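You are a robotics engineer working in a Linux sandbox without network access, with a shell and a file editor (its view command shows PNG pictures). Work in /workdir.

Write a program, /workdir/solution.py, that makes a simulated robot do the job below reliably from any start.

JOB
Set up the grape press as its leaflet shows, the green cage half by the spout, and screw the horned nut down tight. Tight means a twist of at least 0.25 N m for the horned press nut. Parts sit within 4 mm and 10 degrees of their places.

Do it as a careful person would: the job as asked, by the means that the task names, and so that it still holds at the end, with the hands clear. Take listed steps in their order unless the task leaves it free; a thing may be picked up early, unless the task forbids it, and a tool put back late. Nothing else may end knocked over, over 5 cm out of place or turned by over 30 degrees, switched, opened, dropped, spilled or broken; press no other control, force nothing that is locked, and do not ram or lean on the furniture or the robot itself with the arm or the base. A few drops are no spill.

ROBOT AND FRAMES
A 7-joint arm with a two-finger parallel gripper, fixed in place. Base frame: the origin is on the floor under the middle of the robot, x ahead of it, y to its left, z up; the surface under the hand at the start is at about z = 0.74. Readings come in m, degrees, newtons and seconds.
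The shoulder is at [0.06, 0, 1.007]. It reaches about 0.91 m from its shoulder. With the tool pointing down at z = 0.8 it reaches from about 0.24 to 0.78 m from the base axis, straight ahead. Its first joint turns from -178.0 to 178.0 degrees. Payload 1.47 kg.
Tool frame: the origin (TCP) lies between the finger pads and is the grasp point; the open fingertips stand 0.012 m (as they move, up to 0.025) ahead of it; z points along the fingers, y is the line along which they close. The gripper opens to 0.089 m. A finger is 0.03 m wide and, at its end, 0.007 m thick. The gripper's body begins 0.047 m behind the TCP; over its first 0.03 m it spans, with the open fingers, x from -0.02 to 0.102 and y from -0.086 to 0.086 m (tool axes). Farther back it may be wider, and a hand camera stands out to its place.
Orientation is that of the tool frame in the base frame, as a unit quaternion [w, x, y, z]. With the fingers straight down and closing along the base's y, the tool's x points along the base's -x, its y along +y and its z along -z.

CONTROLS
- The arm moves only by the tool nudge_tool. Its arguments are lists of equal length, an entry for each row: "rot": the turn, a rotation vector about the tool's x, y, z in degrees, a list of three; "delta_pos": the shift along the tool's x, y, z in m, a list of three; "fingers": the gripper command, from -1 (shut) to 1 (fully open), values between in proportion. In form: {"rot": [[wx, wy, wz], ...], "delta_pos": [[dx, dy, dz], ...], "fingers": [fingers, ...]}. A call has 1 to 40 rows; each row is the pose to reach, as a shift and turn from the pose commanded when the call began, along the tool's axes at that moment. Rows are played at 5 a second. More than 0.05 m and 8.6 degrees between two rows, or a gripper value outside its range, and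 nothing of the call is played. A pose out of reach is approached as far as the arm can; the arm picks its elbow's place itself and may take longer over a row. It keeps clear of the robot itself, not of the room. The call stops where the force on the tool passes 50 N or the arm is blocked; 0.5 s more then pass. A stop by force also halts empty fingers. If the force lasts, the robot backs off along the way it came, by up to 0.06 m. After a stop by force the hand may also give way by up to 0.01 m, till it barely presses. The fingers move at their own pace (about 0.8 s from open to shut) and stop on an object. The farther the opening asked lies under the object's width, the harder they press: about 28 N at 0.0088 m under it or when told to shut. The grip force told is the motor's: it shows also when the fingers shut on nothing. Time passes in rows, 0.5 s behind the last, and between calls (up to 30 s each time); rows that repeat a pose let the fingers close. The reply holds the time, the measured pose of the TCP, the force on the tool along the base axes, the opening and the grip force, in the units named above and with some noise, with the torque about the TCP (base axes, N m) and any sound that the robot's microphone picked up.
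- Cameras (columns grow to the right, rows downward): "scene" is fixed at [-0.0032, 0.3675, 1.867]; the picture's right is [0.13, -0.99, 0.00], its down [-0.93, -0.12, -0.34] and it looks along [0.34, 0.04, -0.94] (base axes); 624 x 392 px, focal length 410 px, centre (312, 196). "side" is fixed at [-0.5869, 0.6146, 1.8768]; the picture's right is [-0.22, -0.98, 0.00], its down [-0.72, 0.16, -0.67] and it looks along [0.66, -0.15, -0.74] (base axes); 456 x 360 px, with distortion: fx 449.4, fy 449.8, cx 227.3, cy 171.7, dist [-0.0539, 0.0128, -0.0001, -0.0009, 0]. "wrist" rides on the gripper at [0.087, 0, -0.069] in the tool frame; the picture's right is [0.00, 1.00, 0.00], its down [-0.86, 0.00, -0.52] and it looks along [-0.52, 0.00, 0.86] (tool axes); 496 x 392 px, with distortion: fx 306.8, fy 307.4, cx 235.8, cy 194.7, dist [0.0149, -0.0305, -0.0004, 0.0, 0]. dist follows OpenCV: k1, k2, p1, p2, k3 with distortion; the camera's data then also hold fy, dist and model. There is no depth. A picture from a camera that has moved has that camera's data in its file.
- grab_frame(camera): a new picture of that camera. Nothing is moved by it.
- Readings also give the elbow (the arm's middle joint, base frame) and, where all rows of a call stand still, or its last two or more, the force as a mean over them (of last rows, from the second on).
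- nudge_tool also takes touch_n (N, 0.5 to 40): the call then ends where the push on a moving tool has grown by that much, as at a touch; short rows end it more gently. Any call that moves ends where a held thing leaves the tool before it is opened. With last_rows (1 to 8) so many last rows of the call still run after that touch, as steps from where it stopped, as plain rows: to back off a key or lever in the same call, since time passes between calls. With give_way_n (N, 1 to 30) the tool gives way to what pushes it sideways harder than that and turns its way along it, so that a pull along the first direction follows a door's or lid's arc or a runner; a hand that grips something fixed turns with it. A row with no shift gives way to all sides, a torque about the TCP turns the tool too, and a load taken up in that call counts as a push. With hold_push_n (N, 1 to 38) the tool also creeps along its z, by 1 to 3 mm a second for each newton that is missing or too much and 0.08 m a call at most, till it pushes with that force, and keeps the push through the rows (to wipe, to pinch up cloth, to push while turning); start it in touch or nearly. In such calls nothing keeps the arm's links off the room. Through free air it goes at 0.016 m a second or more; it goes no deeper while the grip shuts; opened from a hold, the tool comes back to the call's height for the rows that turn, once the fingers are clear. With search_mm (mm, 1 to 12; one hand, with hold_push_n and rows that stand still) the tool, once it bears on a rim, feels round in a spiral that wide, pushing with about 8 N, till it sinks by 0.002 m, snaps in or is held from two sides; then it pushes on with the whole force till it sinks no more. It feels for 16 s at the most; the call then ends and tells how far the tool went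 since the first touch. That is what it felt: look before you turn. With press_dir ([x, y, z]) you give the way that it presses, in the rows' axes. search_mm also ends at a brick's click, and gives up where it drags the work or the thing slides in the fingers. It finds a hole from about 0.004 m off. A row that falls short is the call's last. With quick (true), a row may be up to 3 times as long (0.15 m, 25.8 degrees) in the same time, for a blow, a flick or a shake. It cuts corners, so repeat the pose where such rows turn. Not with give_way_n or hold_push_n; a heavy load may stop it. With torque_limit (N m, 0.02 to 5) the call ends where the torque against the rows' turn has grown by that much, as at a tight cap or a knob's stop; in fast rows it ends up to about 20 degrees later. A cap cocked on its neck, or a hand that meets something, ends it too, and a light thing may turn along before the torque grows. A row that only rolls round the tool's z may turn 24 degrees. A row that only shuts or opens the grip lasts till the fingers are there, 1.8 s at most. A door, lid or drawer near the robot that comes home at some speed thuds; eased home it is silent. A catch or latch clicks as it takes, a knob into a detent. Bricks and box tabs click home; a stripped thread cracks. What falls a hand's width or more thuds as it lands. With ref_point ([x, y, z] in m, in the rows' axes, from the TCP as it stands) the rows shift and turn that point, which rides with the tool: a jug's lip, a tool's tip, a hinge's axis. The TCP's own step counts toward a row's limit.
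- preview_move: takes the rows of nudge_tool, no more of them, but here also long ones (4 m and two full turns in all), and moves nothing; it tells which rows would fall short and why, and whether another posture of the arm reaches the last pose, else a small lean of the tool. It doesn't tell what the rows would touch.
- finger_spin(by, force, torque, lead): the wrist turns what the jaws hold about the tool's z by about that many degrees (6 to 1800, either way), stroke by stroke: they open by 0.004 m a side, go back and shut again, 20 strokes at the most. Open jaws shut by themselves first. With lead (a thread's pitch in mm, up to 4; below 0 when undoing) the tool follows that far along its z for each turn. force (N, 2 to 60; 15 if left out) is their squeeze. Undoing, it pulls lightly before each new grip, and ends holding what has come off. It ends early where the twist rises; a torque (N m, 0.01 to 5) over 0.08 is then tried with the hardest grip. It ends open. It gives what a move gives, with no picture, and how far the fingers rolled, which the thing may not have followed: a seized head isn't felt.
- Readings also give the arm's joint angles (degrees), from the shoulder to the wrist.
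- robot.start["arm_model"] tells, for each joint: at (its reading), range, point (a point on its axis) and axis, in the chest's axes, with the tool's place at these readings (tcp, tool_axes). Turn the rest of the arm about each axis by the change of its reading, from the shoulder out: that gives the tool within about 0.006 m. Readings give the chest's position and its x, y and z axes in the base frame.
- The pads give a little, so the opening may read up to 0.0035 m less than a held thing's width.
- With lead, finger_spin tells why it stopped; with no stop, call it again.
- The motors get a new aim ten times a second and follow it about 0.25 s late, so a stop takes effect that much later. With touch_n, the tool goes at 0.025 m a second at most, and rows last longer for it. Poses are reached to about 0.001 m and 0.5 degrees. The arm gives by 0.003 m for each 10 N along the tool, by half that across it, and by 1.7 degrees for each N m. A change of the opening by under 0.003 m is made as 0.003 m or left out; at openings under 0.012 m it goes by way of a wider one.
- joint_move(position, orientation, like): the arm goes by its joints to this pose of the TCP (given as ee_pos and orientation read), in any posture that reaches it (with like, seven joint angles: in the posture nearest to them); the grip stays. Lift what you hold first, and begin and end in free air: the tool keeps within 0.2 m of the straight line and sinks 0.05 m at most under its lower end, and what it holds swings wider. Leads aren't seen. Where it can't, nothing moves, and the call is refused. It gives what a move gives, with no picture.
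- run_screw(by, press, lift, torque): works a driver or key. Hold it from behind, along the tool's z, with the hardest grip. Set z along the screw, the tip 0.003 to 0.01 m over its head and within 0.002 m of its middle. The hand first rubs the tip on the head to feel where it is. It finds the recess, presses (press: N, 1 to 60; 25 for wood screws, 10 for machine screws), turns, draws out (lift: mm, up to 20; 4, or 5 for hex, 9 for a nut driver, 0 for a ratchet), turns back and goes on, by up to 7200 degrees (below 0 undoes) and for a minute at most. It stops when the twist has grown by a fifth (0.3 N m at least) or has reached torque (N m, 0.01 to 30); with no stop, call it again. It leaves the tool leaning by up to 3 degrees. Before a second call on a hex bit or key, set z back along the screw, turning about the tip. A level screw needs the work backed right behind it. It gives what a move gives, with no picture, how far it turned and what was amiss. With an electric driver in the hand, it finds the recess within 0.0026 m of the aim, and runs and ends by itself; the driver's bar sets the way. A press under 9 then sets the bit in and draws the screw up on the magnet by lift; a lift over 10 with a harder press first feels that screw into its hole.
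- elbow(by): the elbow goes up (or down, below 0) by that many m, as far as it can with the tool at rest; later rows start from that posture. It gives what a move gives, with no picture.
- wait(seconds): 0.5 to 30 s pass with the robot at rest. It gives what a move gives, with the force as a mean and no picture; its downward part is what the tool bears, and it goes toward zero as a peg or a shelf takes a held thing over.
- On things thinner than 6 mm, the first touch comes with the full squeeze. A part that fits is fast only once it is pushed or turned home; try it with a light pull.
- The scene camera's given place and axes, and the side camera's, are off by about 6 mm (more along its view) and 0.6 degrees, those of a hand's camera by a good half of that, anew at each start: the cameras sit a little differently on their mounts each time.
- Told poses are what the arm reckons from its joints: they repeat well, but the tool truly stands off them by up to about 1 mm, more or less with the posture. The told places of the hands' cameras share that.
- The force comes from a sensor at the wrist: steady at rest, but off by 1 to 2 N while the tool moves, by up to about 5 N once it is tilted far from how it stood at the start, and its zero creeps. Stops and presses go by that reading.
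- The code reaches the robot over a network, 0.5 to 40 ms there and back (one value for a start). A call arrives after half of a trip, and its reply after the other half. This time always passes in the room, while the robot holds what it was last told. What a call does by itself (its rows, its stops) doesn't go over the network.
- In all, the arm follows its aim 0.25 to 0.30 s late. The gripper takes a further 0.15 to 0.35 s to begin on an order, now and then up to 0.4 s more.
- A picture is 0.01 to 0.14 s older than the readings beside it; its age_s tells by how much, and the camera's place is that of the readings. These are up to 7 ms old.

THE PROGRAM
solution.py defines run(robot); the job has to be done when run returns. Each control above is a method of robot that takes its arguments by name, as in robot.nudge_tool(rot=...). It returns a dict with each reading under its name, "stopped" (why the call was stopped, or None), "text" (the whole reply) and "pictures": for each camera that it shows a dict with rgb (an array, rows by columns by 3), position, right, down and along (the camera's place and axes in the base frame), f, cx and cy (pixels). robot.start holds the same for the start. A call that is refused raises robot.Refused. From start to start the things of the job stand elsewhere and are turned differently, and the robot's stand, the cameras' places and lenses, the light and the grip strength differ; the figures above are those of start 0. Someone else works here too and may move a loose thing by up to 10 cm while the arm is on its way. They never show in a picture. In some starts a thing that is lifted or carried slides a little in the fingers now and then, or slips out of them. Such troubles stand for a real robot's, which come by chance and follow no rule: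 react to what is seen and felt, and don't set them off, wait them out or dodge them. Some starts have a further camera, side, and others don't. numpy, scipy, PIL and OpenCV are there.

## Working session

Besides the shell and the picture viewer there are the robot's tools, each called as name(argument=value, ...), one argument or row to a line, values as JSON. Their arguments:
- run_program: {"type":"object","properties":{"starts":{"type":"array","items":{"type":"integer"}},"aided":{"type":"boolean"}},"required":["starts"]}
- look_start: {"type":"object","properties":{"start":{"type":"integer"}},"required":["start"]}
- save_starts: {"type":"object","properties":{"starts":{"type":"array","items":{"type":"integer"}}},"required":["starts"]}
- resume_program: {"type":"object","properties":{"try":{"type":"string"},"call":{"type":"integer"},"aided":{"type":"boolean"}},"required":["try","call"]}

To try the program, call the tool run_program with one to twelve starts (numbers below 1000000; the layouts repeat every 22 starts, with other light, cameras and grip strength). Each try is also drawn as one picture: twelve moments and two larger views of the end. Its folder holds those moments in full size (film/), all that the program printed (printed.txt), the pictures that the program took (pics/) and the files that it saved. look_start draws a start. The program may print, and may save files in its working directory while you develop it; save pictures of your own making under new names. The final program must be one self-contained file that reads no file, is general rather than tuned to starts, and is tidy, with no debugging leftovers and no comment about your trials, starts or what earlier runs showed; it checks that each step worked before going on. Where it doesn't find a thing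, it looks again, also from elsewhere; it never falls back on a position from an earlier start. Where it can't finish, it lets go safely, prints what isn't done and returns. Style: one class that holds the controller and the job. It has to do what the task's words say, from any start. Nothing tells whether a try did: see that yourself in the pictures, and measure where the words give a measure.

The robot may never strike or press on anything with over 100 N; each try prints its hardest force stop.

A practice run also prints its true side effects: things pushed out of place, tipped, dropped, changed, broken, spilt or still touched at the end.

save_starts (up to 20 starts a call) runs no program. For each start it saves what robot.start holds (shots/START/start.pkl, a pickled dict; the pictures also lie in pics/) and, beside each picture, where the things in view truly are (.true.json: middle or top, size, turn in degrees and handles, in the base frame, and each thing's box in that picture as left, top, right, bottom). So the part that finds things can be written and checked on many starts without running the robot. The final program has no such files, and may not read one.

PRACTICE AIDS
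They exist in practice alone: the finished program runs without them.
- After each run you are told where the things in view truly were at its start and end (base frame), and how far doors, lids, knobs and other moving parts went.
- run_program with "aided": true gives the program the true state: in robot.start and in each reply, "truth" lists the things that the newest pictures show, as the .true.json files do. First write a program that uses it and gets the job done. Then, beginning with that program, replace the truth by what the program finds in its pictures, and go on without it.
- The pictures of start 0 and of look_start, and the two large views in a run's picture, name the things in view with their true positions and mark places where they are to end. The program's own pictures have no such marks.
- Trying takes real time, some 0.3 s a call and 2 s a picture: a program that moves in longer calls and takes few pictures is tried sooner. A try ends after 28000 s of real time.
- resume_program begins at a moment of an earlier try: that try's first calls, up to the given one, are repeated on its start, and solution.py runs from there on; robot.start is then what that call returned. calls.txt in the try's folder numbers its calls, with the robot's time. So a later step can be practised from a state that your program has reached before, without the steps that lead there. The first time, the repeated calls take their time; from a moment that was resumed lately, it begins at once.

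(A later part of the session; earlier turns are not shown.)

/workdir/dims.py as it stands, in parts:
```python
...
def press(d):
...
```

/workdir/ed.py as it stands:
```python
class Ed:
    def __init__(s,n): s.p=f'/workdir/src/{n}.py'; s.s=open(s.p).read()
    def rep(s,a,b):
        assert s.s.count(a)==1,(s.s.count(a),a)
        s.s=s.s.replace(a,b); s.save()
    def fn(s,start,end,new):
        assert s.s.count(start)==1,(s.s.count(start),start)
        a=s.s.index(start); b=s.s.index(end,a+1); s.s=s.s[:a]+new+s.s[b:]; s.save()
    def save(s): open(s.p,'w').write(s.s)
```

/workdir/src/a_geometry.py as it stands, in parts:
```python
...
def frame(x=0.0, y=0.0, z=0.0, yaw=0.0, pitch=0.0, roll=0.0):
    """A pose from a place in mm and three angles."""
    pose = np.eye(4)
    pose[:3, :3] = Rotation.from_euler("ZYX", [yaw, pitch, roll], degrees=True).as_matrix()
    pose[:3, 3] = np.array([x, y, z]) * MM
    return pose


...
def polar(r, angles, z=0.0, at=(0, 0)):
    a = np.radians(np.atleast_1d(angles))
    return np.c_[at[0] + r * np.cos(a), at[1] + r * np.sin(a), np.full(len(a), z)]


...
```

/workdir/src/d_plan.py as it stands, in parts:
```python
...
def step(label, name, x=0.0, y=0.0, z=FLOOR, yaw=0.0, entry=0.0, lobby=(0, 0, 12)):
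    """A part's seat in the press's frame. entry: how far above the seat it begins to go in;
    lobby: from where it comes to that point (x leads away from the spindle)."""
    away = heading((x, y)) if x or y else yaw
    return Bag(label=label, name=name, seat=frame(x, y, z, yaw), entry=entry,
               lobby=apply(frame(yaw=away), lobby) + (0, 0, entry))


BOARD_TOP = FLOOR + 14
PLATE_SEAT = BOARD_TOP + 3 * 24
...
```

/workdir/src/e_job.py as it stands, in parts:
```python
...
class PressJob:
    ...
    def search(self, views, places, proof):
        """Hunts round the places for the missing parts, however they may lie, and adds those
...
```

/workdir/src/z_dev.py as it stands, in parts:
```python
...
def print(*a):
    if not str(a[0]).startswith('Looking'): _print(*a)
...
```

```bash
cd /workdir && cat > t32.py <<'E'
import glob,re,numpy as np,collections
np.set_printoptions(precision=2,suppress=True,linewidth=200)
S=collections.defaultdict(list)
def V(s): return np.array([float(x) for x in re.split(r'[ |]+',s.strip())])
for d in sorted(glob.glob('runs/04[27]_start*')+glob.glob('runs/052_start*')):
    txt=open(d+'/log.txt').read()
    m=re.search(r'press \[(.*?)\] (\S+) mount',txt); pyaw=float(m.group(2))
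    for part in txt.split('=== step ')[1:]:
        k=part.split()[0]
        if not k.isdigit() or '\n! ' in part or 'cost -1' in part: continue
        p=re.search(r'plan (\w+) \[(.*?)\] lean (\d+).*pads \[(.*?)\] \[(.*?)\] tcp (\S+).*seat \[(.*?)\]',part)
        if not p: continue
        ins=re.findall(r'press \S+ n\d+ \[(.*?)\] inhand \[(.*?)\] -> held \[(.*?)\]',part)
        rf=re.findall(r'refit \w+ \S+ n\d+ \[.*?\] -> \[(.*?)\]',part)
        if len(rf)<2 or len(ins)<2: continue
        seat=V(p.group(7)); a=np.radians(seat[3]+V(p.group(5))[0]); R=np.array([[np.cos(a),np.sin(a)],[-np.sin(a),np.cos(a)]])
        b=np.radians(pyaw); P=np.array([[np.cos(b),np.sin(b)],[-np.sin(b),np.cos(b)]])
        S[int(k),p.group(1)].append([*V(ins[-2][1])[:3],*(R@P@V(ins[-2][0])[:2]),*(R@(V(ins[-1][2])-seat)[:2]),*(R@(V(rf[1])-seat)[:2]),int(p.group(3))])
print('inhand xyz | pressfit xy | held-seat xy | after-seat xy (pads axes) lean')
for k in sorted(S):
    A=np.array(S[k]); print(k,len(A),np.median(A,0),'sd',(np.percentile(A,84,0)-np.percentile(A,16,0))[:9]/2)
E
python3 t32.py
```

```text
inhand xyz | pressfit xy | held-seat xy | after-seat xy (pads axes) lean
(0, 'strainer') 37 [ 0.    0.    0.1   0.08 -0.01  0.3  -0.1   0.6   0.2   0.  ] sd [0.6  0.16 0.51 0.31 0.21 0.66 0.41 0.52 1.17]
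(1, 'sleeve') 35 [-0.7   0.    0.4   0.3   0.05  0.07 -0.07  0.78  0.14 28.  ] sd [0.48 0.08 0.4  0.17 0.15 0.31 0.43 0.44 0.38]
(2, 'board') 34 [-0.3   0.    0.    0.3  -0.04  0.27  0.09  0.65  0.13 16.  ] sd [0.25 0.29 0.39 0.24 0.18 0.48 0.4  0.29 0.56]
(3, 'board') 35 [ 0.2   0.1   0.2   0.01 -0.01 -0.1   0.1   0.13  0.18 16.  ] sd [0.43 0.2  0.43 0.43 0.25 0.69 0.46 0.74 0.38]
(4, 'block') 35 [-1.    0.    0.    0.1   0.01 -0.02 -0.1   0.71  0.02  0.  ] sd [0.53 0.05 0.38 0.25 0.18 0.54 0.42 0.55 0.49]
(5, 'block') 35 [-0.7   0.   -0.1   0.09 -0.03 -0.09  0.07  0.91  0.02  0.  ] sd [0.35 0.05 0.53 0.24 0.24 0.52 0.53 0.49 0.5 ]
(6, 'block') 34 [-1.15  0.   -0.05  0.16  0.07  0.3   0.05  1.5   0.2   8.  ] sd [0.4  0.09 0.59 0.19 0.21 0.49 0.39 0.56 0.43]
(7, 'block') 34 [-1.05  0.    0.    0.31  0.03  0.5   0.05  1.65  0.1   8.  ] sd [0.3  0.1  0.4  0.23 0.23 0.42 0.24 0.79 0.39]
(8, 'block') 34 [-0.65  0.   -0.1   0.06 -0.06  0.15  0.1   0.65  0.15  0.  ] sd [0.49 0.05 0.59 0.21 0.16 0.3  0.59 0.79 0.66]
(9, 'block') 34 [-0.95  0.    0.    0.16  0.05  0.1   0.01  0.86  0.    0.  ] sd [0.37 0.1  0.34 0.18 0.19 0.42 0.35 0.39 0.39]
(10, 'black') 34 [-0.1   0.8   0.5   0.19  0.11  0.15 -0.05  0.85 -0.1   7.5 ] sd [0.54 0.14 0.64 0.21 0.2  0.57 0.39 0.67 0.45]
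(11, 'green') 34 [-0.2  -0.9   0.4   0.09  0.09  0.3   0.15  0.6   0.2   0.  ] sd [0.34 0.07 0.34 0.26 0.19 0.49 0.39 0.39 0.3 ]
(12, 'pin') 34 [-0.3  -0.15 -0.2   0.07 -0.05 -0.15 -0.    0.1   0.2   0.  ] sd [0.34 0.2  0.54 0.21 0.18 0.52 0.64 0.39 0.54]
(13, 'pin') 34 [-0.9   0.3  -0.15  0.13  0.05  0.35  0.1   0.35  0.2   0.  ] sd [0.49 0.3  0.44 0.19 0.16 0.59 0.49 0.5  0.47]
(14, 'plate') 34 [-0.1   0.   -0.1   0.07 -0.    0.2  -0.25  0.45 -0.3   0.  ] sd [0.24 0.   0.39 0.19 0.11 0.44 0.35 0.44 0.54]
(15, 'ring') 33 [-0.3  -0.1   0.1   0.12 -0.    0.15  0.14  0.89  0.13  0.  ] sd [0.34 0.05 0.39 0.11 0.12 0.36 0.42 0.45 0.48]
(16, 'nut') 34 [-0.25  0.    0.05  0.15 -0.03 -0.1  -0.    0.3   0.    0.  ] sd [0.39 0.04 0.39 0.14 0.11 0.27 0.25 0.15 0.24]
```

```bash
cd /workdir && cat > t33.py <<'E'
import glob,re,numpy as np,collections
from scipy.spatial.transform import Rotation
np.set_printoptions(precision=2,suppress=True,linewidth=200)
S=collections.defaultdict(list)
def V(s): return np.array([float(x) for x in re.split(r'[ |]+',s.strip())])
for d in sorted(glob.glob('runs/04[27]_start*')+glob.glob('runs/052_start*')):
    txt=open(d+'/log.txt').read()
    for part in txt.split('=== step ')[1:]:
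        k=part.split()[0]
        if not k.isdigit() or '\n! ' in part or 'cost -1' in part: continue
        p=re.search(r'plan (block) \[(.*?)\] lean (\d+).*pads \[(.*?)\] \[(.*?)\] tcp (\S+).*seat \[(.*?)\]',part)
        if not p: continue
        ins=re.findall(r'press \S+ n\d+ \[(.*?)\] inhand \[(.*?)\] -> held \[(.*?)\]',part)
        rf=re.findall(r'refit \w+ \S+ n\d+ \[.*?\] -> \[(.*?)\]',part)
        tl=re.search(r'nudge4 t\S+ \[(.*?)\] F\[.*?\] w2\d',part)
        if len(rf)<2 or len(ins)<2 or not tl: continue
        seat=V(p.group(7)); a=np.radians(seat[3]+V(p.group(5))[0]); R=np.array([[np.cos(a),np.sin(a)],[-np.sin(a),np.cos(a)]])
        tool=V(tl.group(1)); hov=V(rf[0]); u=np.array([np.cos(np.radians(tool[3])),np.sin(np.radians(tool[3]))])
        lean=V(p.group(5))[1]; tcp=float(p.group(6)); out=abs(V(p.group(4))[0])
        exp=(hov[:2]-tool[:2])@u+out+(tcp-20)*np.tan(np.radians(lean))
        ih=V(ins[-2][1])
        if abs(ih).max()>3: continue
        S[int(k)].append([exp,ih[0],(R@(V(ins[-1][2])-seat)[:2])[0],(R@(V(rf[1])-seat)[:2])[0],lean,out])
A=np.vstack([S[k] for k in S])
for lean in np.unique(A[:,4]):
    B=A[A[:,4]==lean]; err=B[:,3]; alt=B[:,3]-(B[:,0]-B[:,1])
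    print(lean,len(B),'exp',B[:,0].mean().round(2),B[:,0].std().round(2),'ih',B[:,1].mean().round(2),B[:,1].std().round(2),'err',err.mean().round(2),err.std().round(2),'with hover',alt.mean().round(2),alt.std().round(2),'held',B[:,2].mean().round(2),B[:,2].std().round(2), 'half',((err+alt)/2).std().round(2))
E
python3 t33.py
```

```text
0.0 137 exp 2.79 15.0 ih -0.77 0.52 err 0.77 0.61 with hover -2.79 14.92 held 0.09 0.51 half 7.5
8.0 65 exp -0.09 0.36 ih -1.04 0.5 err 1.39 0.65 with hover 0.44 0.6 held 0.35 0.52 half 0.59
```

```bash
cd /workdir && python3 - <<'E'
from ed import Ed
e=Ed('d_plan')
e.rep("""THREAD_TOP = 163
""","""THREAD_TOP = 163
DRAG = 0.75    # degrees that each layer is set ahead of the one below, as the nut drags the stack round
""")
e.rep("""    *[step(f"block of layer {layer + 1}", "block", *polar(27, side + 90 * layer)[0, :2],
           z=BOARD_TOP + 24 * layer, yaw=90 * layer, lobby=(10, 0, 14))
""","""    *[step(f"block of layer {layer + 1}", "block", *polar(27, side + (90 + DRAG) * layer)[0, :2],
           z=BOARD_TOP + 24 * layer, yaw=(90 + DRAG) * layer, lobby=(10, 0, 14))
""")
e.rep("""z=PLATE_SEAT, yaw=90, entry""","""z=PLATE_SEAT, yaw=90 + 2 * DRAG, entry""")
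e=Ed('e_job')
e.rep("""        local = inv(self.press.pose) @ seat
        lobby""","""        local = inv(self.press.pose) @ seat
        if thing.name == "block":    # seen from one end, it seems to lie 1 mm farther off than it does
            local = local @ frame(x=-np.sign(thing.way.pads[0, 0]))
        lobby""")
E
python3 - <<'E'
import glob,re
C=[l.split() for l in open('/workdir/runs/054_start98/calls.txt') if l[0].isdigit()]
P=sorted(int(f.split('/')[-1].split('_')[0]) for f in glob.glob('/workdir/runs/054_start98/pics/*wrist.png'))
print(len(P),P)
E
```

```text
392 [0, 4, 8, 11, 15, 18, 22, 26, 29, 33, 36, 40, 43, 46, 50, 57, 65, 74, 85, 92, 100, 107, 114, 121, 127, 134, 141, 148, 151, 162, 168, 176, 183, 189, 192, 199, 205, 212, 218, 225, 228, 234, 241, 247, 254, 259, 262, 269, 275, 282, 288, 294, 298, 304, 310, 317, 323, 328, 335, 341, 347, 354, 359, 365, 371, 378, 384, 390, 394, 400, 406, 412, 419, 425, 428, 434, 440, 447, 453, 459, 462, 469, 475, 481, 487, 493, 496, 502, 508, 515, 521, 527, 530, 537, 542, 548, 556, 562, 568, 575, 581, 588, 593, 598, 603, 608, 614, 619, 624, 632, 638, 644, 647, 650, 653, 657, 660, 663, 666, 669, 672, 675, 678, 681, 684, 687, 691, 694, 697, 700, 703, 706, 709, 713, 718, 724, 729, 735, 741, 748, 751, 760, 766, 772, 775, 778, 781, 784, 787, 790, 793, 797, 800, 803, 806, 809, 812, 815, 818, 821, 824, 827, 830, 833, 836, 840, 843, 846, 849, 854, 860, 865, 870, 878, 890, 893, 896, 899, 902, 905, 908, 911, 915, 918, 921, 924, 927, 930, 933, 936, 939, 942, 945, 948, 951, 954, 957, 960, 963, 967, 970, 973, 976, 979, 982, 985, 988, 991, 995, 998, 1001, 1004, 1009, 1015, 1021, 1027, 1033, 1041, 1044, 1047, 1050, 1053, 1056, 1059, 1062, 1065, 1068, 1071, 1074, 1077, 1080, 1084, 1087, 1090, 1093, 1096, 1099, 1102, 1105, 1108, 1111, 1114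, 1117, 1120, 1123, 1126, 1129, 1135, 1141, 1147, 1153, 1159, 1166, 1169, 1172, 1175, 1178, 1181, 1184, 1187, 1190, 1193, 1197, 1201, 1205, 1208, 1211, 1214, 1217, 1220, 1223, 1226, 1229, 1232, 1235, 1238, 1241, 1244, 1249, 1254, 1259, 1264, 1268, 1271, 1274, 1278, 1284, 1290, 1296, 1302, 1309, 1315, 1321, 1327, 1332, 1341, 1347, 1357, 1360, 1363, 1366, 1369, 1372, 1375, 1378, 1383, 1388, 1393, 1398, 1402, 1405, 1408, 1411, 1414, 1417, 1420, 1423, 1426, 1429, 1432, 1435, 1438, 1441, 1444, 1447, 1450, 1453, 1458, 1463, 1468, 1473, 1479, 1485, 1491, 1494, 1503, 1509, 1515, 1521, 1527, 1530, 1536, 1542, 1549, 1555, 1561, 1564, 1570, 1575, 1583, 1589, 1595, 1601, 1606, 1612, 1618, 1624, 1631, 1637, 1640, 1649, 1655, 1661, 1667, 1672, 1675, 1684, 1690, 1696, 1702, 1707, 1716, 1722, 1728, 1734, 1740, 1749, 1755, 1760, 1769, 1778, 1787, 1796, 1805, 1814, 1824, 1833, 1842, 1851, 1860, 1870, 1879]
```

View /workdir/runs/054_start98/film.png

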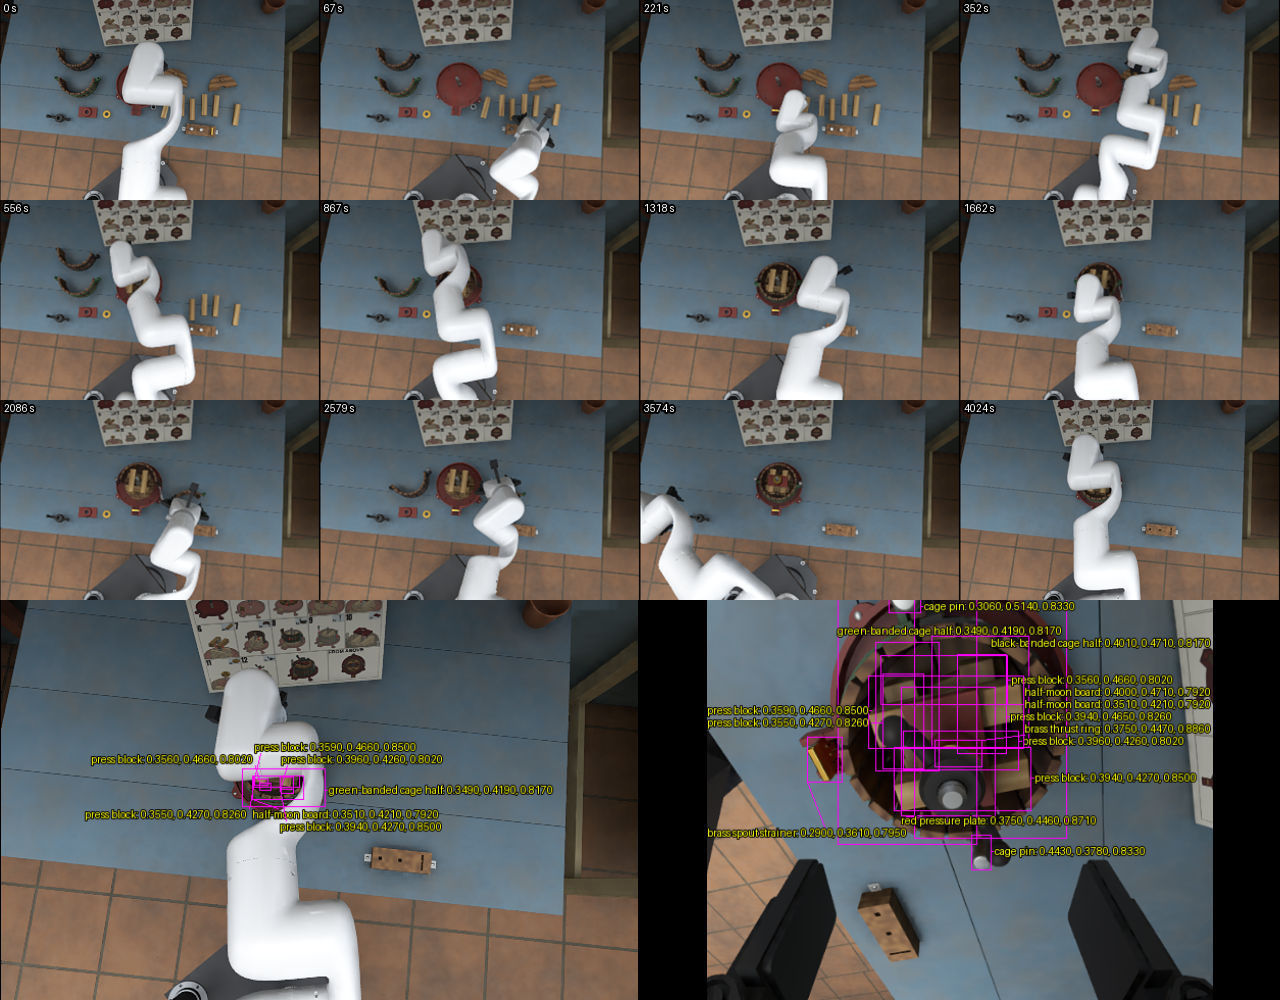

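```bash
cd /workdir && ls && diff -r src src_bak9; wc -l src/*.py; cat build.py
```

```text
D7.npy
ba.py
build.py
core.py
delta7.npy
dims.py
dims2.py
dims3.py
dims4.py
e10.py
e11.py
e9.py
ed.py
exp.py
explore_hand.py
geo.py
hand.py
hb.py
leaf.py
lg.sh
lib_explore.py
m7.py
mos.py
off.py
pb.py
pics
runs
sheet.py
shots
sm.py
solution.py
src
src_bak1
src_bak2
src_bak3
src_bak4
src_bak5
src_bak6
src_bak7
src_bak8
src_bak9
st.py
start0
t1.py
t10.py
t11.py
t12.py
t13.py
t14.py
t15.py
t16.py
t17.py
t18.py
t19.py
t2.py
t20.py
t21.py
t22.py
t23.py
t24.py
t25.py
t26.py
t27.py
t28.py
t29.py
t3.py
t30.py
t31.py
t32.py
t33.py
t4.py
t5.py
t6.py
t7.py
t8.py
t9.py
v
x1.py
x2.py
x3.py
x4.py
x5.py
diff -r src/d_plan.py src_bak9/d_plan.py
17d16
< DRAG = 0.75    # degrees that each layer is set ahead of the one below, as the nut drags the stack round
23,24c22,23
<     *[step(f"block of layer {layer + 1}", "block", *polar(27, side + (90 + DRAG) * layer)[0, :2],
<            z=BOARD_TOP + 24 * layer, yaw=(90 + DRAG) * layer, lobby=(10, 0, 14))
---
>     *[step(f"block of layer {layer + 1}", "block", *polar(27, side + 90 * layer)[0, :2],
>            z=BOARD_TOP + 24 * layer, yaw=90 * layer, lobby=(10, 0, 14))
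30c29
<     step("pressure plate", "plate", z=PLATE_SEAT, yaw=90 + 2 * DRAG, entry=SPINDLE_TOP - PLATE_SEAT),
---
>     step("pressure plate", "plate", z=PLATE_SEAT, yaw=90, entry=SPINDLE_TOP - PLATE_SEAT),
diff -r src/e_job.py src_bak9/e_job.py
679,680d678
<         if thing.name == "block":    # seen from one end, it seems to lie 1 mm farther off than it does
<             local = local @ frame(x=-np.sign(thing.way.pads[0, 0]))
   417 src/a_geometry.py
   133 src/b_vision.py
   307 src/c_find.py
   146 src/d_plan.py
   916 src/e_job.py
    89 src/t_survey.py
   254 src/z_dev.py
  2262 total
"""build.py final | dev [last] | resume RUN first [last]"""
import sys,pickle,os
src=''.join(open(f'/workdir/src/{n}.py').read() for n in ('a_geometry','b_vision','c_find','d_plan','e_job'))
mode=sys.argv[1]
if mode!='final':
    a=sys.argv[2:]; blob=None; first=0
    if mode=='resume':
        blob=open(f'/workdir/runs/{a[0]}/state{a[1]}.pk','rb').read(); a=a[2:]
        print('resume at call',pickle.loads(blob)['n_calls'])
    src+=open('/workdir/src/z_dev.py').read()+f'\nRESUME={blob!r}\nFIRST={first}\nLAST={int(a[0]) if a else 99}\n'
    if os.environ.get('CHAOS'): src+='CHAOS='+os.environ['CHAOS']+'\nMISHAPS=len(CHAOS)+5\n'
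    if os.environ.get('KNOCK'): src+='KNOCK='+os.environ['KNOCK']+'\n'
    if os.environ.get('FLIP'): src+='FLIP='+os.environ['FLIP']+'\n'
    if os.environ.get('SALT'): src+='SALT='+os.environ['SALT']+'\nMISHAPS=40\n'
open('/workdir/solution.py','w').write(src)
compile(src,'solution.py','exec'); print('built',mode,len(src.split('\n')))
```

```bash
cd /workdir && cp solution.py solution_final_bak9.py && cat src/d_plan.py && sed -n 1,470p src/e_job.py
```

```text
# ---------------------------------------------------------------- the leaflet's steps and the grips

def step(label, name, x=0.0, y=0.0, z=FLOOR, yaw=0.0, entry=0.0, lobby=(0, 0, 12)):
    """A part's seat in the press's frame. entry: how far above the seat it begins to go in;
    lobby: from where it comes to that point (x leads away from the spindle)."""
    away = heading((x, y)) if x or y else yaw
    return Bag(label=label, name=name, seat=frame(x, y, z, yaw), entry=entry,
               lobby=apply(frame(yaw=away), lobby) + (0, 0, entry))


BOARD_TOP = FLOOR + 14
PLATE_SEAT = BOARD_TOP + 3 * 24
NUT_SEAT = PLATE_SEAT + 29
THREAD_TOP = 163
DRAG = 0.75    # degrees that each layer is set ahead of the one below, as the nut drags the stack round
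STEPS = [
    step("strainer in the spout", "strainer", x=118.05, entry=15),
    step("sleeve on the spindle", "sleeve", entry=SPINDLE_TOP - FLOOR),
    step("back board", "board", yaw=180, lobby=(14, 0, 24)),
    step("front board", "board", lobby=(14, 0, 24)),
    *[step(f"block of layer {layer + 1}", "block", *polar(27, side + (90 + DRAG) * layer)[0, :2],
           z=BOARD_TOP + 24 * layer, yaw=(90 + DRAG) * layer, lobby=(10, 0, 14))
      for layer in range(3) for side in (90, 270)],
    step("black cage half", "black", yaw=180, lobby=(8, 0, 28)),
    step("green cage half", "green", lobby=(12, 0, 28)),
    step("first pin", "pin", y=96, z=FLOOR + 18.4, entry=46.6),
    step("second pin", "pin", y=-96, z=FLOOR + 18.4, entry=46.6),
    step("pressure plate", "plate", z=PLATE_SEAT, yaw=90 + 2 * DRAG, entry=SPINDLE_TOP - PLATE_SEAT),
    step("thrust ring", "ring", z=PLATE_SEAT + 20, entry=SPINDLE_TOP - PLATE_SEAT - 20),
    step("horned nut", "nut", z=THREAD_TOP, entry=SPINDLE_TOP - THREAD_TOP),
]


def grip(point, width, yaw, depth, lean=0.0, side=0.0, cost=0.0, roll=0.0):
    """A way to hold a part: its point lies between the pads, depth behind their ends and side
    toward the camera. tool and pads are poses in the part's frame; the fingers may close to
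    within slack of the width."""
    pads = frame(*point, yaw) @ frame(roll=roll) @ downward(0, 0, 0, 0, lean)
    return Bag(tool=pads @ frame(-side, 0, depth - fingertip(width)), pads=pads, width=width,
               slack=3.5, cost=cost + abs(lean) / 30)


def grips(name):
    """The ways to hold this part with which it can be seated, each with a cost."""
    around, both = range(0, 360, 15), (0, 180)
    if name == "strainer":
        return ([grip((0, 0, 33), 8, yaw + 90, 15) for yaw in both]
                + [grip((-2.5, 0, 36), 33, 180, 3, lean, -12, 4) for lean in (32, 38)])
    if name == "sleeve":
        return ([grip((0, 0, 50), 24, yaw, 9, lean, -4) for yaw in around for lean in (28, 33)]
                + [grip((0, 0, 50), 24, 180, 8, lean, -9, 4) for lean in (38, 45)])
    if name == "board":
        return [grip((42, 0, 29.5), 17.6, yaw, 13 - abs(lean) / 6, lean, cost=abs(wrap(yaw)) / 90)
                for yaw in around for lean in (8, 16, -10, -20, -30, -38)]
    if name == "block":
        return [grip((*polar(out, yaw)[0, :2], 20), 24, yaw, depth - 4, lean, cost=cost)
                for yaw in both for depth, cost in ((19, 0), (14, 1), (11, 1.6), (8, 2.2), (3.8, 9))
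                for out, lean in ((40, 0), (35, 8), (29, 16), (40, -15), (-40, 0), (0, 0), (0, -20))]
    if name in CAGES:
        return [grip((*polar(76.5, a)[0, :2], 72), 11, a + 90 + yaw, 12, lean, cost=abs(a) / 18)
                for a in (0, 9, -9, 27, -27, 45, -45) for yaw in both
                for lean in (0, -15, 15, -30, 30)]
    if name == "pin":
        return ([grip((0, 0, 71), 16, yaw, 17, side=side) for yaw in around for side in (5, -5)]
                + [grip((0, 0, 71), 16, 180, 4.5, lean, -11, 4) for lean in (40, 47, 54)])
    if name == "plate":
        return [grip((0, 0, 5), 48, yaw, 3.5) for yaw in both]
    if name == "ring":
        return [grip((0, 0, 5), 36, yaw, 3.5) for yaw in around]
    return [grip((0, 0, 12), 38, yaw, 9.5) for yaw in both]


def rough_grips(name):
    """Ways to hold a part from any side, good enough to move it from where it lies badly."""
    around = range(0, 180, 30)
    pinches = dict(    # point, width, yaw, roll
        strainer=[((-2.5, 0, 26), 34, 0, 0), ((0, 0, 33), 8, 90, 0), ((0, 0, 8), 3, 90, 0)],
        sleeve=[((0, 0, z), 24, yaw, 0) for z in (10, 30, 52) for yaw in around],
        board=([((42, 0, 29.5), 17.6, yaw, 0) for yaw in around]
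               + [((8, y, 7), 14, 0, 90) for y in (-40, 40)]),
        block=[((x, 0, 12), width, 0, roll) for x in (0, -22, 22, -42, 42)
               for width, roll in ((24, 0), (24, 90), (32, 45), (32, -45))],
        pin=[((0, 0, 69), 16, yaw, 0) for yaw in (0, 30, -30)] + [((0, 0, 28), 6, 0, 0)],
        plate=([((x, 0, 5), *way) for x in (-32, 32) for way in ((48, 0, 0), (9, 0, 90))]
               + [((0, 0, 5), 48, 0, 0)]),
        ring=[((0, 0, 5), 36, yaw, 0) for yaw in around] + [((-10, 0, 4.5), 9, 0, 90)],
        nut=[((0, 0, 12), 38, yaw, 0) for yaw in (0, 25, -25)] + [((0, 0, 12), 23, 0, 90)],
        cage=([((*polar(78, a)[0, :2], z), 13, a + 90, 0) for a in range(-81, 82, 18) for z in (20, 62, 73)]
              + [((*polar(76, a)[0, :2], 41), 82, a, 90) for a in (9, -9)]),
    )["cage" if name in CAGES else name]
    ways = []
    for (point, width, yaw, roll), flip, lean in product(pinches, (0, 180), range(-180, 180, 15)):
        for depth, side in product((11, 7, 4.2, 1.8), (0, 11, -11)):
            way = grip(point, width, yaw, depth, lean, side, roll=roll + flip)
            way.cost = (12 / (depth + 2) + abs(side) / 20 + (abs(roll) == 45)
                        + norm(point - SHAPES[name].middle / MM) / 60)
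            way.slack = 8
            ways.append(way)
    return ways


# The tilts at which a part may be left on the table, the best first. All other parts are flat
# and fall upright even from a steep tilt.
SET_DOWNS = dict(pin=(86,), strainer=(85,), sleeve=(0, 90), black=(0, 20), green=(0, 20))


def tipped(way, angle):
    """The turn that tilts a part by this angle so that the grip comes more from above."""
    axis = unit(np.cross((0, 0, 1), way.tool[:3, 2]) + way.tool[:3, 1] * 1e-3)
    return twist(np.r_[0, 0, 0, axis * angle])


def too_flat(pose):
    """Whether a tool pose leans too far to work over the table."""
    return pose[2, 2] > -0.45 or abs(pose[2, 1]) > 0.7


def from_above(name, turn, way):
    """Whether a grip comes from above and clears both the table and the part, with the part
    turned like this on the table."""
    pose, part = turn @ way.tool, Bag(shape=SHAPES[name], pose=turn)
    if too_flat(pose):
        return False
    points = apply(pose, hand_shape(round(way.width + 5)).points)
    return (points[:, 2].min() > apply(turn, part.shape.points)[:, 2].min() + 0.8 * MM
            and gap(points, [part], 1, overhangs=True) > 0.5)


def turns(name):
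    """The turns about its own axis that leave a part looking the same."""
    return range(0, 360, KINDS[name].period or 15)


def sits(name, pose, seat, leniency=1.0):
    """Whether a part at this pose is well within the tolerance of its seat."""
    middle = SHAPES[name].middle
    off = (apply(inv(seat) @ pose, middle) - middle) / MM
    period = KINDS[name].period
    turned = wrap(heading((inv(seat) @ pose)[:, 0]), period) if period else 0
    if name == "nut":
        off[2], turned = max(off[2], 0), 0
    if name == "strainer":    # its slot holds it more exactly than it can be seen
        off[:2] *= 0.6
    return max(norm(off) / 3.3, abs(turned) / 7.5, tilt(inv(seat) @ pose) / 6) < leniency


# ---------------------------------------------------------------- the controller and the job

CRUISE = 235    # mm over the table at which the hand and its load clear everything
LEEWAY = 21     # mm that a carried part keeps over the table
SAG = 11        # mm more that it keeps over things, in case it slides down in the fingers
TIGHT = 0.5     # N m
TRIES = 12      # so often a step may fail before the job is given up
MOVES = 100     # so many moves the whole job may take


class PressJob:
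    """Controls the arm, keeps track of the things on the table and builds the press."""

    def __init__(self, robot):
        self.robot = robot
        self.arm = arm_from(robot.start)
        self.take_reading(robot.start)
        self.aim = self.tool    # the pose last commanded
        self.fingers = OPEN     # the opening asked, in mm
        self.mount = CAMERA     # the wrist camera in the tool frame
        self.table = 0.74
        self.press = None
        self.area = None        # the bounds of the table top that is known
        self.things = []        # all that is known to stand on the table or in the press
        self.held = None
        self.slots = {}         # for each kind, the slot of the rack that was emptied last
        self.focus = None       # where the part in work was last known to be
        self.grips = lru_cache(None)(grips)    # kept, so that their costs can follow how they fare
        self.rough_grips = lru_cache(None)(rough_grips)
        self.tight = False

    # ------------------------------------------------------------ moving

    def take_reading(self, reply):
        self.reading = reply
        self.width = reply["gripper_width"] / MM
        self.tool = np.eye(4)
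        self.tool[:3, :3] = Rotation.from_quat(np.roll(reply["orientation"], -1)).as_matrix()
        self.tool[:3, 3] = reply["ee_pos"]

    def call(self, control, **arguments):
        """Works a control and tells why it was stopped, if it was."""
        try:
            self.take_reading(getattr(self.robot, control)(**arguments))
        except self.robot.Refused:
            return "refused"
        if self.held:
            self.focus = apply(self.tool @ self.held.in_hand, self.held.shape.middle)
            if self.width < self.held.least_width or "left the tool" in str(self.reading["stopped"]):
                name, self.held, self.aim = self.held.name, None, self.tool
                raise RuntimeError(f"the {name} slipped out of the fingers")
        return self.reading["stopped"]

    def play(self, poses, **options):
        """Plays tool poses as the rows of one call and tells why it was stopped, if it was."""
        rows = np.array([untwist(inv(self.aim) @ pose) for pose in poses])
        stopped = self.call("nudge_tool", rot=rows[:, 3:].tolist(), delta_pos=(rows[:, :3] * MM).tolist(),
                            fingers=[float(2 * self.fingers / OPEN - 1)] * len(rows), **options)
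        if stopped or "hold_push_n" in options:
            line = np.linspace(0, 1, 400)[:, None] * rows[-1]
            reached = line[norm(line - untwist(inv(self.aim) @ self.tool), axis=1).argmin()]
            poses = [self.aim @ twist(reached)]
        self.aim = poses[-1] if norm(untwist(inv(poses[-1]) @ self.tool)) < 4 else self.tool
        return stopped

    def glide(self, goals, stride=25.0, **options):
        """Goes straight from goal to goal, stride mm a row, and tells why it was stopped, if it was."""
        poses = []
        for start, goal in zip([self.aim, *goals], goals):
            way = untwist(inv(start) @ goal)
            n = int(max(norm(way[:3]) / stride, norm(way[3:]) / 7)) + 1
            poses += [start @ twist(way * (k + 1) / n) for k in range(n)]
        for first in range(0, len(poses), 40):
            stopped = self.play(poses[first:first + 40], **options)
            if stopped:
                return stopped
        return None

    def move(self, goal, stride=25.0, **options):
        return self.glide([goal], stride, **options)

    def go(self, goal, stride=25.0, **options):
        """Like move, but the way has to be free."""
        stopped = self.move(goal, stride, **options)
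        if stopped or norm(self.tool[:3, 3] - goal[:3, 3]) > 6 * MM:
            raise RuntimeError(f"the hand did not get to its place ({stopped or 'out of reach'})")

    def trimmed(self, goal):
        """The pose to command so that the tool, which stands a little off its aim, meets the goal."""
        return shifted(goal, (self.aim - self.tool)[:3, 3] / MM)

    def set_fingers(self, opening):
        self.fingers = min(opening, OPEN)
        self.play([self.aim] * 4)

    def hand_points(self, pose, opening):
        return apply(pose, hand_shape(round(opening)).points)

    def load_points(self, pose):
        """Points on the hand and on what it holds, with the tool at this pose."""
        points = self.hand_points(pose, self.width)
        if self.held:
            points = np.r_[points, apply(pose @ self.held.in_hand, self.held.shape.points)]
        return points

    def ascent(self, pose):
        """The way from this pose to cruising height: straight up as far as the arm reaches, and
        from there drawn toward the robot. Gives the corner and the end of that way."""
        climb = max(0, CRUISE - (self.load_points(pose)[:, 2].min() - self.table) / MM)
        inward = polar(1, bearing(self.arm, pose[:3, 3]) + 180)[0]
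        above = [raised(pose, mm) for mm in np.arange(climb, 0, -10)]
        drawn = [shifted(pose, inward * pull + (0, 0, climb)) for pull in (*range(0, 240, 20), -30, -60)]
        return [next((p for p in poses if posture(self.arm, p, 2) is not None), pose)
                for poses in (above, drawn)]

    def follow(self, poses, **options):
        for pose in poses:
            if norm(pose[:3, 3] - self.aim[:3, 3]) > 3 * MM:
                self.go(pose, **options)

    def reach(self, pose):
        angles = posture(self.arm, pose, 0)
        if angles is None:
            raise RuntimeError("a place is out of reach")
        return angles

    def swing(self, goal, splits=3):
        """Goes to a high pose by the joints; a way that would dip too low is split and raised."""
        angles = self.reach(goal)
        way = [forward(self.arm, a)[0] for a in np.linspace(self.reading["joint angles"], angles, 11)]
        turn = np.roll(Rotation.from_matrix(goal[:3, :3]).as_quat(), 1)
        if min(gap(self.load_points(pose), self.things) for pose in way[1:-1]) > 15 or not splits:
            stopped = self.call("joint_move", position=goal[:3, 3].tolist(), orientation=turn.tolist(),
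                                like=angles.tolist())
            self.aim = self.tool if stopped else goal
            if not stopped:
                return
            if stopped != "refused":
                raise RuntimeError(f"the arm did not get to its place ({stopped})")
            if not splits:
                return self.go(goal)
        self.swing(self.ascent(way[5])[1], splits - 1)
        self.swing(goal, splits - 1)

    def travel(self, goal):
        """Goes up, over at cruising height and feels its way down to the goal."""
        self.follow(self.ascent(self.aim))
        corner, high = self.ascent(goal)
        self.swing(high)
        self.follow([corner, goal], touch_n=10)
< truncated lines 299-336 >
...ax(poses[-1][2, 3], goal[2, 3])
                stopped = self.glide(poses, 22)
                if stopped:
                    raise RuntimeError(f"the {self.held.name} did not get to its place ({stopped})")
                return
        self.travel(self.ascent(goal)[0])

    # ------------------------------------------------------------ seeing

    def snap(self):
        self.call("wait", seconds=0.5)
        picture = self.robot.grab_frame(camera="wrist")["pictures"]["wrist"]
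        view = make_view(picture, self.reading["ee_pos"], self.width)
        view.pose = view.tool @ self.mount
        return view

    def look_at(self, place, distance=0.36, turn=0, leans=(-31, -20, -10, 0, -42)):
        """Takes a picture of a place from above; gives a list of the one view, or an empty one."""
        for lean in leans:
            pose = downward(0, 0, 0, bearing(self.arm, place) + turn, lean)
            camera = pose @ CAMERA
            pose[:3, 3] = place - camera[:3, 2] * distance - camera[:3, 3]
            angles = posture(self.arm, pose)
            if angles is not None and angles[3] < 152:
                self.travel(pose)
                return [self.snap()]
        return []

    def add(self, name, pose, model=None):
        """Notes a thing; its task is the step that it fulfils, once it does."""
        thing = Bag(name=name, pose=pose, shape=model or SHAPES[name], task=None)
        self.things.append(thing)
        return thing

    def forget(self, thing):
        self.things = self.others(thing)

    def others(self, thing):
        return [other for other in self.things if other is not thing]

    def find_press(self):
        """Takes hints from the fixed cameras, then looks along the table until the press shows."""
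        hints = [candidates("press", [make_view(picture)], self.table, 1)[0]
                 for name, picture in self.robot.start["pictures"].items() if name != "wrist"]
        places = [pose[:3, 3] for _, pose in sorted(hints, key=lambda hint: -hint[0])]
        start = bearing(self.arm, self.tool[:3, 3])
        places += list(polar(0.55, start + np.array([0, 35, -35, 70, -70, 105, -105]), self.table,
                             self.arm.points[0]))
        for place in places:
            for _ in range(2):
                views = self.look_at(place, 0.45)
                if not views:
                    break
                likeness, pose = candidates("press", views, self.table, 1)[0]
                centred = norm(pose[:3, 3] - place) < 0.06
                if likeness > 1.3 and centred:
                    return pose, views
                if centred or likeness < 0.6:
                    break
                place = pose[:3, 3]
        raise RuntimeError("the press base was not found")

    def calibrate(self, press, views):
        """Finds the press and the wrist camera's true mount together, from views all round."""
        for turn, lean in ((-140, 0), (-60, -35), (20, 0), (80, -31), (150, -10)):
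            views += self.look_at(press[:3, 3] + (0, 0, 0.05), 0.33, turn, (lean, lean - 12))
        steady = Bag(**{**vars(views[0]), "tool": None, "tone": np.mean([v.tone for v in views], 0)})
        fingers = (steady, OPEN_FINGERS, [])
        fit = fit_edges([fingers], lambda x: [inv(CAMERA @ twist(x))], [4, 4, 4, 0, 0, 0],
                        (24, 16, 10, 6, 4, 3, 2))
        mount = CAMERA @ twist(fit.x)
        views[0].pose = views[0].tool @ mount
        press = fit_part("press", press, views[:1], [], [8, 8, 4, 0, 0, 3], (8, 6, 4, 3, 2)).pose
        trusted = views
        for slack, reaches in ((0.1, (10, 8, 6, 4, 3, 2)), (0.4, (4, 3, 2)), (0.4, (3, 2, 2))):
            def poses(x):
                camera = mount @ twist(x[6:12])
                cameras = [shifted(view.tool @ camera, error)
                           for view, error in zip(trusted, x[12:].reshape(-1, 3))]
                return [inv(camera)] + [inv(pose) @ press @ twist(x[:6]) for pose in cameras]

            spread = [6, 6, 6, 0, 0, 3] + [2] * 3 + [0.5] * 3 + [slack] * 3 * len(trusted)
            fit = fit_edges([fingers] + [(view, SHAPES["press"], []) for view in trusted],
                            poses, spread, reaches)
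            press, mount = press @ twist(fit.x[:6]), mount @ twist(fit.x[6:12])
            good = fit.support[1:] > max(0.45, 0.7 * fit.support[1:].max())
            trusted = views if len(trusted) < len(views) else [v for v, ok in zip(views, good) if ok]
        if good.sum() < 4:
            raise RuntimeError("the pictures of the press base do not agree")
        self.mount, self.table, self.focus = mount, press[2, 3], press[:3, 3]
        self.press = self.add("press", press)
        for view in views:
            view.pose = view.tool @ mount
        return views

    def missing(self):
        known = [thing.name for thing in self.things]
        return [name for name, part in KINDS.items() if known.count(name) < part.count]

    def refit(self, thing, views, slack=2.0, nudge=(0, 0, 0, 0)):
        """Fits a part to the views, leaving it at rest on what it lies on. The fit starts from its
        known pose, moved by the nudge."""
        upright = tilt(thing.pose) < 8
        lean = 2 if upright and thing.name in RACKED else 0
        spread = [slack, slack, 0.4, lean, lean, slack if KINDS[thing.name].period or not upright else 0]
        return fit_part(thing.name, thing.pose @ frame(*nudge), views, self.others(thing), spread)

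    def relocate(self, thing, views):
        """Like refit, but a part that fits poorly is also sought a little aside and turned."""
        def merit(fit):
            return fit.mean ** 2 * fit.count.sum()

        first = self.refit(thing, views)
        if first.mean > 0.65 or first.count.sum() < 30:
            return first
        yaws = range(-30, 31, 10) if KINDS[thing.name].period and tilt(thing.pose) < 8 else [0]
        nudges = product([(0, 0, 0), *polar(7, range(0, 360, 60))], yaws)
        fits = [self.refit(thing, views, 3, (*by, yaw)) for by, yaw in nudges]
        return max((fit for fit in fits if fit.mean > 0.4 and merit(fit) > 1.55 * merit(first)),
                   key=merit, default=first)

    def settled(self, name, pose):
        """The pose set exactly on the table, if the part rests there."""
        model = SHAPES[name]
        for pitch in (0, *RESTS[name]) if name in ("pin", "strainer", "sleeve") else (0,):
            rest = frame(yaw=heading(pose[:, 1]) - 90, pitch=pitch)
            z = self.table - (apply(rest, model.points)[:, 2].min() if pitch else -KINDS[name].foot * MM)
            rest[:3, 3] = apply(pose, model.middle) - apply(rest, model.middle)
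            if norm(untwist(inv(rest) @ pose)[3:]) < (7 if pitch else 4) and abs(rest[2, 3] - z) < 3.5 * MM:
                rest[2, 3] = z
                return rest
        return pose

    def detect(self, views):
        """Adds the parts that are missing so far and show in the views."""
        for name in self.missing():
            part, found = KINDS[name], []
            for likeness, pose in candidates(name, views, self.table, part.count + 3):
                if likeness < part.proof - 0.9:
                    continue
                starts = (0, 18, -18) if name in CAGES else (0,)
                fit = max((self.refit(Bag(name=name, pose=pose), views, 3, (0, 0, 0, yaw)) for yaw in starts),
                          key=lambda fit: fit.mean)
                if name not in CAGES or (greenness(fit.pose, views) > 0.25) == (name == "green"):
                    found.append((likeness + fit.mean, fit.pose))
            for proof, pose in sorted(found, key=lambda item: -item[0]):
                rivals = [thing for thing in self.things if thing.name != "rack" or name not in RACKED]
                free = gap(apply(pose, SHAPES[name].core), rivals, overhangs=True) > 0
                if proof > part.proof and free and name in self.missing():
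                    self.add(name, self.settled(name, pose))

    def survey(self, views):
        """Looks over the table round the press until every part is found."""
        first = [(120, -330), (-70, -330), (-90, -170), (130, -90), (140, 110), (-20, 190),
                 (-50, 350), (130, 330)]
        further = [(200, 0), (40, 500), (-180, 330), (-200, 0), (-200, -330), (40, -500)]
        for spots in (first, further):
            for x, y in spots:
                views += self.look_at(apply(self.press.pose, (x * MM, y * MM, 0)))
            if not any(thing.name == "leaflet" for thing in self.things):
                sheet = leaflet_shape(views, self.press.pose)
                if sheet:
                    self.add("leaflet", self.press.pose, sheet)
            self.review(views)
            self.detect(views)
            if not self.missing():
                break
        places = apply(self.press.pose, np.c_[first, np.zeros(len(first))] * MM)
        self.search(views, [self.focus, *places], 0.4)
        if self.area is None:
            known = [apply(t.pose, t.shape.points)[:, :2] for t in self.things if t.name != "leaflet"]
            self.area = ConvexHull(np.vstack(known)).equations

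    def review(self, views):
        """Checks the loose parts against new views and forgets those that have gone."""
        for thing in highest_first(self.loose()):
            fit = self.relocate(thing, views)
            if fit.count.sum() > 30:
                thing.pose = self.settled(thing.name, np.r_[fit.pose[:2], thing.pose[2:3], fit.pose[3:]])
                if fit.mean < (0.4 if tilt(thing.pose) < 8 else 0.55):
                    self.forget(thing)

    def search(self, views, places, proof):
        """Hunts round the places for the missing parts, however they may lie, and adds those
        that show with this proof. Where one shows in doubt, it is looked at again."""
        for name in self.missing():
            while name in self.missing() and name in RESTS:
                seats = [self.press.pose @ task.seat for task in self.to_do() if task.name == name][:1]
                fits = [fit for place in places
                        for fit in hunt(name, views, self.things, np.r_[place[:2], self.table], seats)]
                fit = max(fits, key=lambda fit: fit.proof, default=None)
                if fit and 0.25 < fit.proof < 0.7:
                    place = apply(fit.pose, SHAPES[name].middle)
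                    views += self.look_round(place, 25)
                    centre = np.r_[place[:2], self.table]
                    fit = [*hunt(name, views, self.things, centre, seats, [fit.pose]), fit][0]
                if not fit or fit.proof < proof:
                    break
                self.add(name, self.settled(name, fit.pose))

    def whereabouts(self, thing, views):
        """The pose of a seated part as seen, if that is out of its place; None if it should show
        in the views but doesn't; else its known pose."""
        least, seat = 50 * len(views) ** 0.5, self.press.pose @ thing.task.seat
        fit = self.refit(thing, views) if thing.task.entry else self.relocate(thing, views)
        if fit.count.sum() > least and fit.mean < 0.4:
            fallen = hunt(thing.name, views, self.others(thing), self.press.pose[:3, 3], [seat])
            fit = next((other for other in fallen if other.proof > 0.65), fit)
        if fit.count.sum() > least and fit.mean > 0.4 and not sits(thing.name, fit.pose, seat, 1.15):
            return fit.pose
        return None if fit.count.sum() > 1.4 * least and fit.mean < 0.2 else thing.pose

    def check_seated(self, views):
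        """Takes misplaced parts for loose again, and with them the later ones that lie on them."""
        seated = self.seated()
        for thing in seated[::-1]:
            pose = self.whereabouts(thing, views)
            if pose is None:
                thing.task = None
                self.forget(thing)
            elif pose is not thing.pose:
                thing.task, thing.pose = None, pose
        for k, thing in enumerate(seated):
            if rests_on(thing, [other for other in seated[:k] if not other.task]):
                thing.task = None

    def look_round(self, place, side=0):
        """Views of one place from several sides."""
        views = []
        for turn, lean in ((0, -31), (80, -5), (-80, -5), (0, -55), (0, -5), (50, -20), (-50, -20), (0, -45)):
            if len(views) < 4:
                views += self.look_at(place, 0.33, turn + side, (lean, lean - 10))
        return views

    def seated(self):
        return [thing for task in STEPS for thing in self.things if thing.task is task]

    def loose(self):
        return [thing for thing in self.things if thing.name in RESTS and not thing.task]

    # ------------------------------------------------------------ planning

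    def room(self, pose, opening, things, approach=None):
        """The hand's clearance in mm at this pose and all the way up from it; with an approach,
        on the way to that place beside it and up from there."""
        points = self.hand_points(pose, opening)
        if points[:, 2].min() < self.table + 0.8 * MM:
            return -1.0
        if approach is None:
            return gap(points, things, 6.0)
        clear = gap(points + approach * MM, things, 6.0)
        for share in (0, 0.3, 0.6):
            clear = gap(points + approach * MM * share, things, clear, overhangs=True) if clear > 0 else clear
        return clear

    def pick_plan(self, thing, way, others, straight=False):
        """How to take the thing with this grip: the tool's pose, the opening, the approach if it
        is not from straight above, and a cost."""
        pose = thing.pose @ way.tool
        if too_flat(pose) or self.room(pose, way.width + 5, []) < 0:
            return None
        points = self.hand_points(pose, way.width + 5)
        if gap(points, [*others, thing], 1, overhangs=True) < 0.5:
            return None
        if posture(self.arm, pose) is None or posture(self.arm, raised(pose, 95)) is None:
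            return None
        sideways = unit(np.cross(pose[:3, 1], (0, 0, 1)))
        slanted = [] if straight else [-35 * pose[:3, 2], *(sideways * mm for mm in (20, -20, 40, -40))]
        for approach in (None, *slanted):
            options = []
            for play in (7, 4.5, 2.5):
                clear = min(self.room(pose, way.width + 2 * play, others, approach),
                            self.room(pose, way.width, others, approach))
                if self.room(pose, way.width + 2 * play, [thing], approach) > 0:
                    options.append((min(clear, play), play))
                if clear >= play:
                    break
            clear, play = max(options, default=(0, 0))
            if clear >= 0.5:
                cost = way.cost + 6 / clear + 6 * abs(pose[2, 1]) + 2 * (approach is not None)
                return Bag(thing=thing, way=way, pose=pose, opening=way.width + 2 * play,
```

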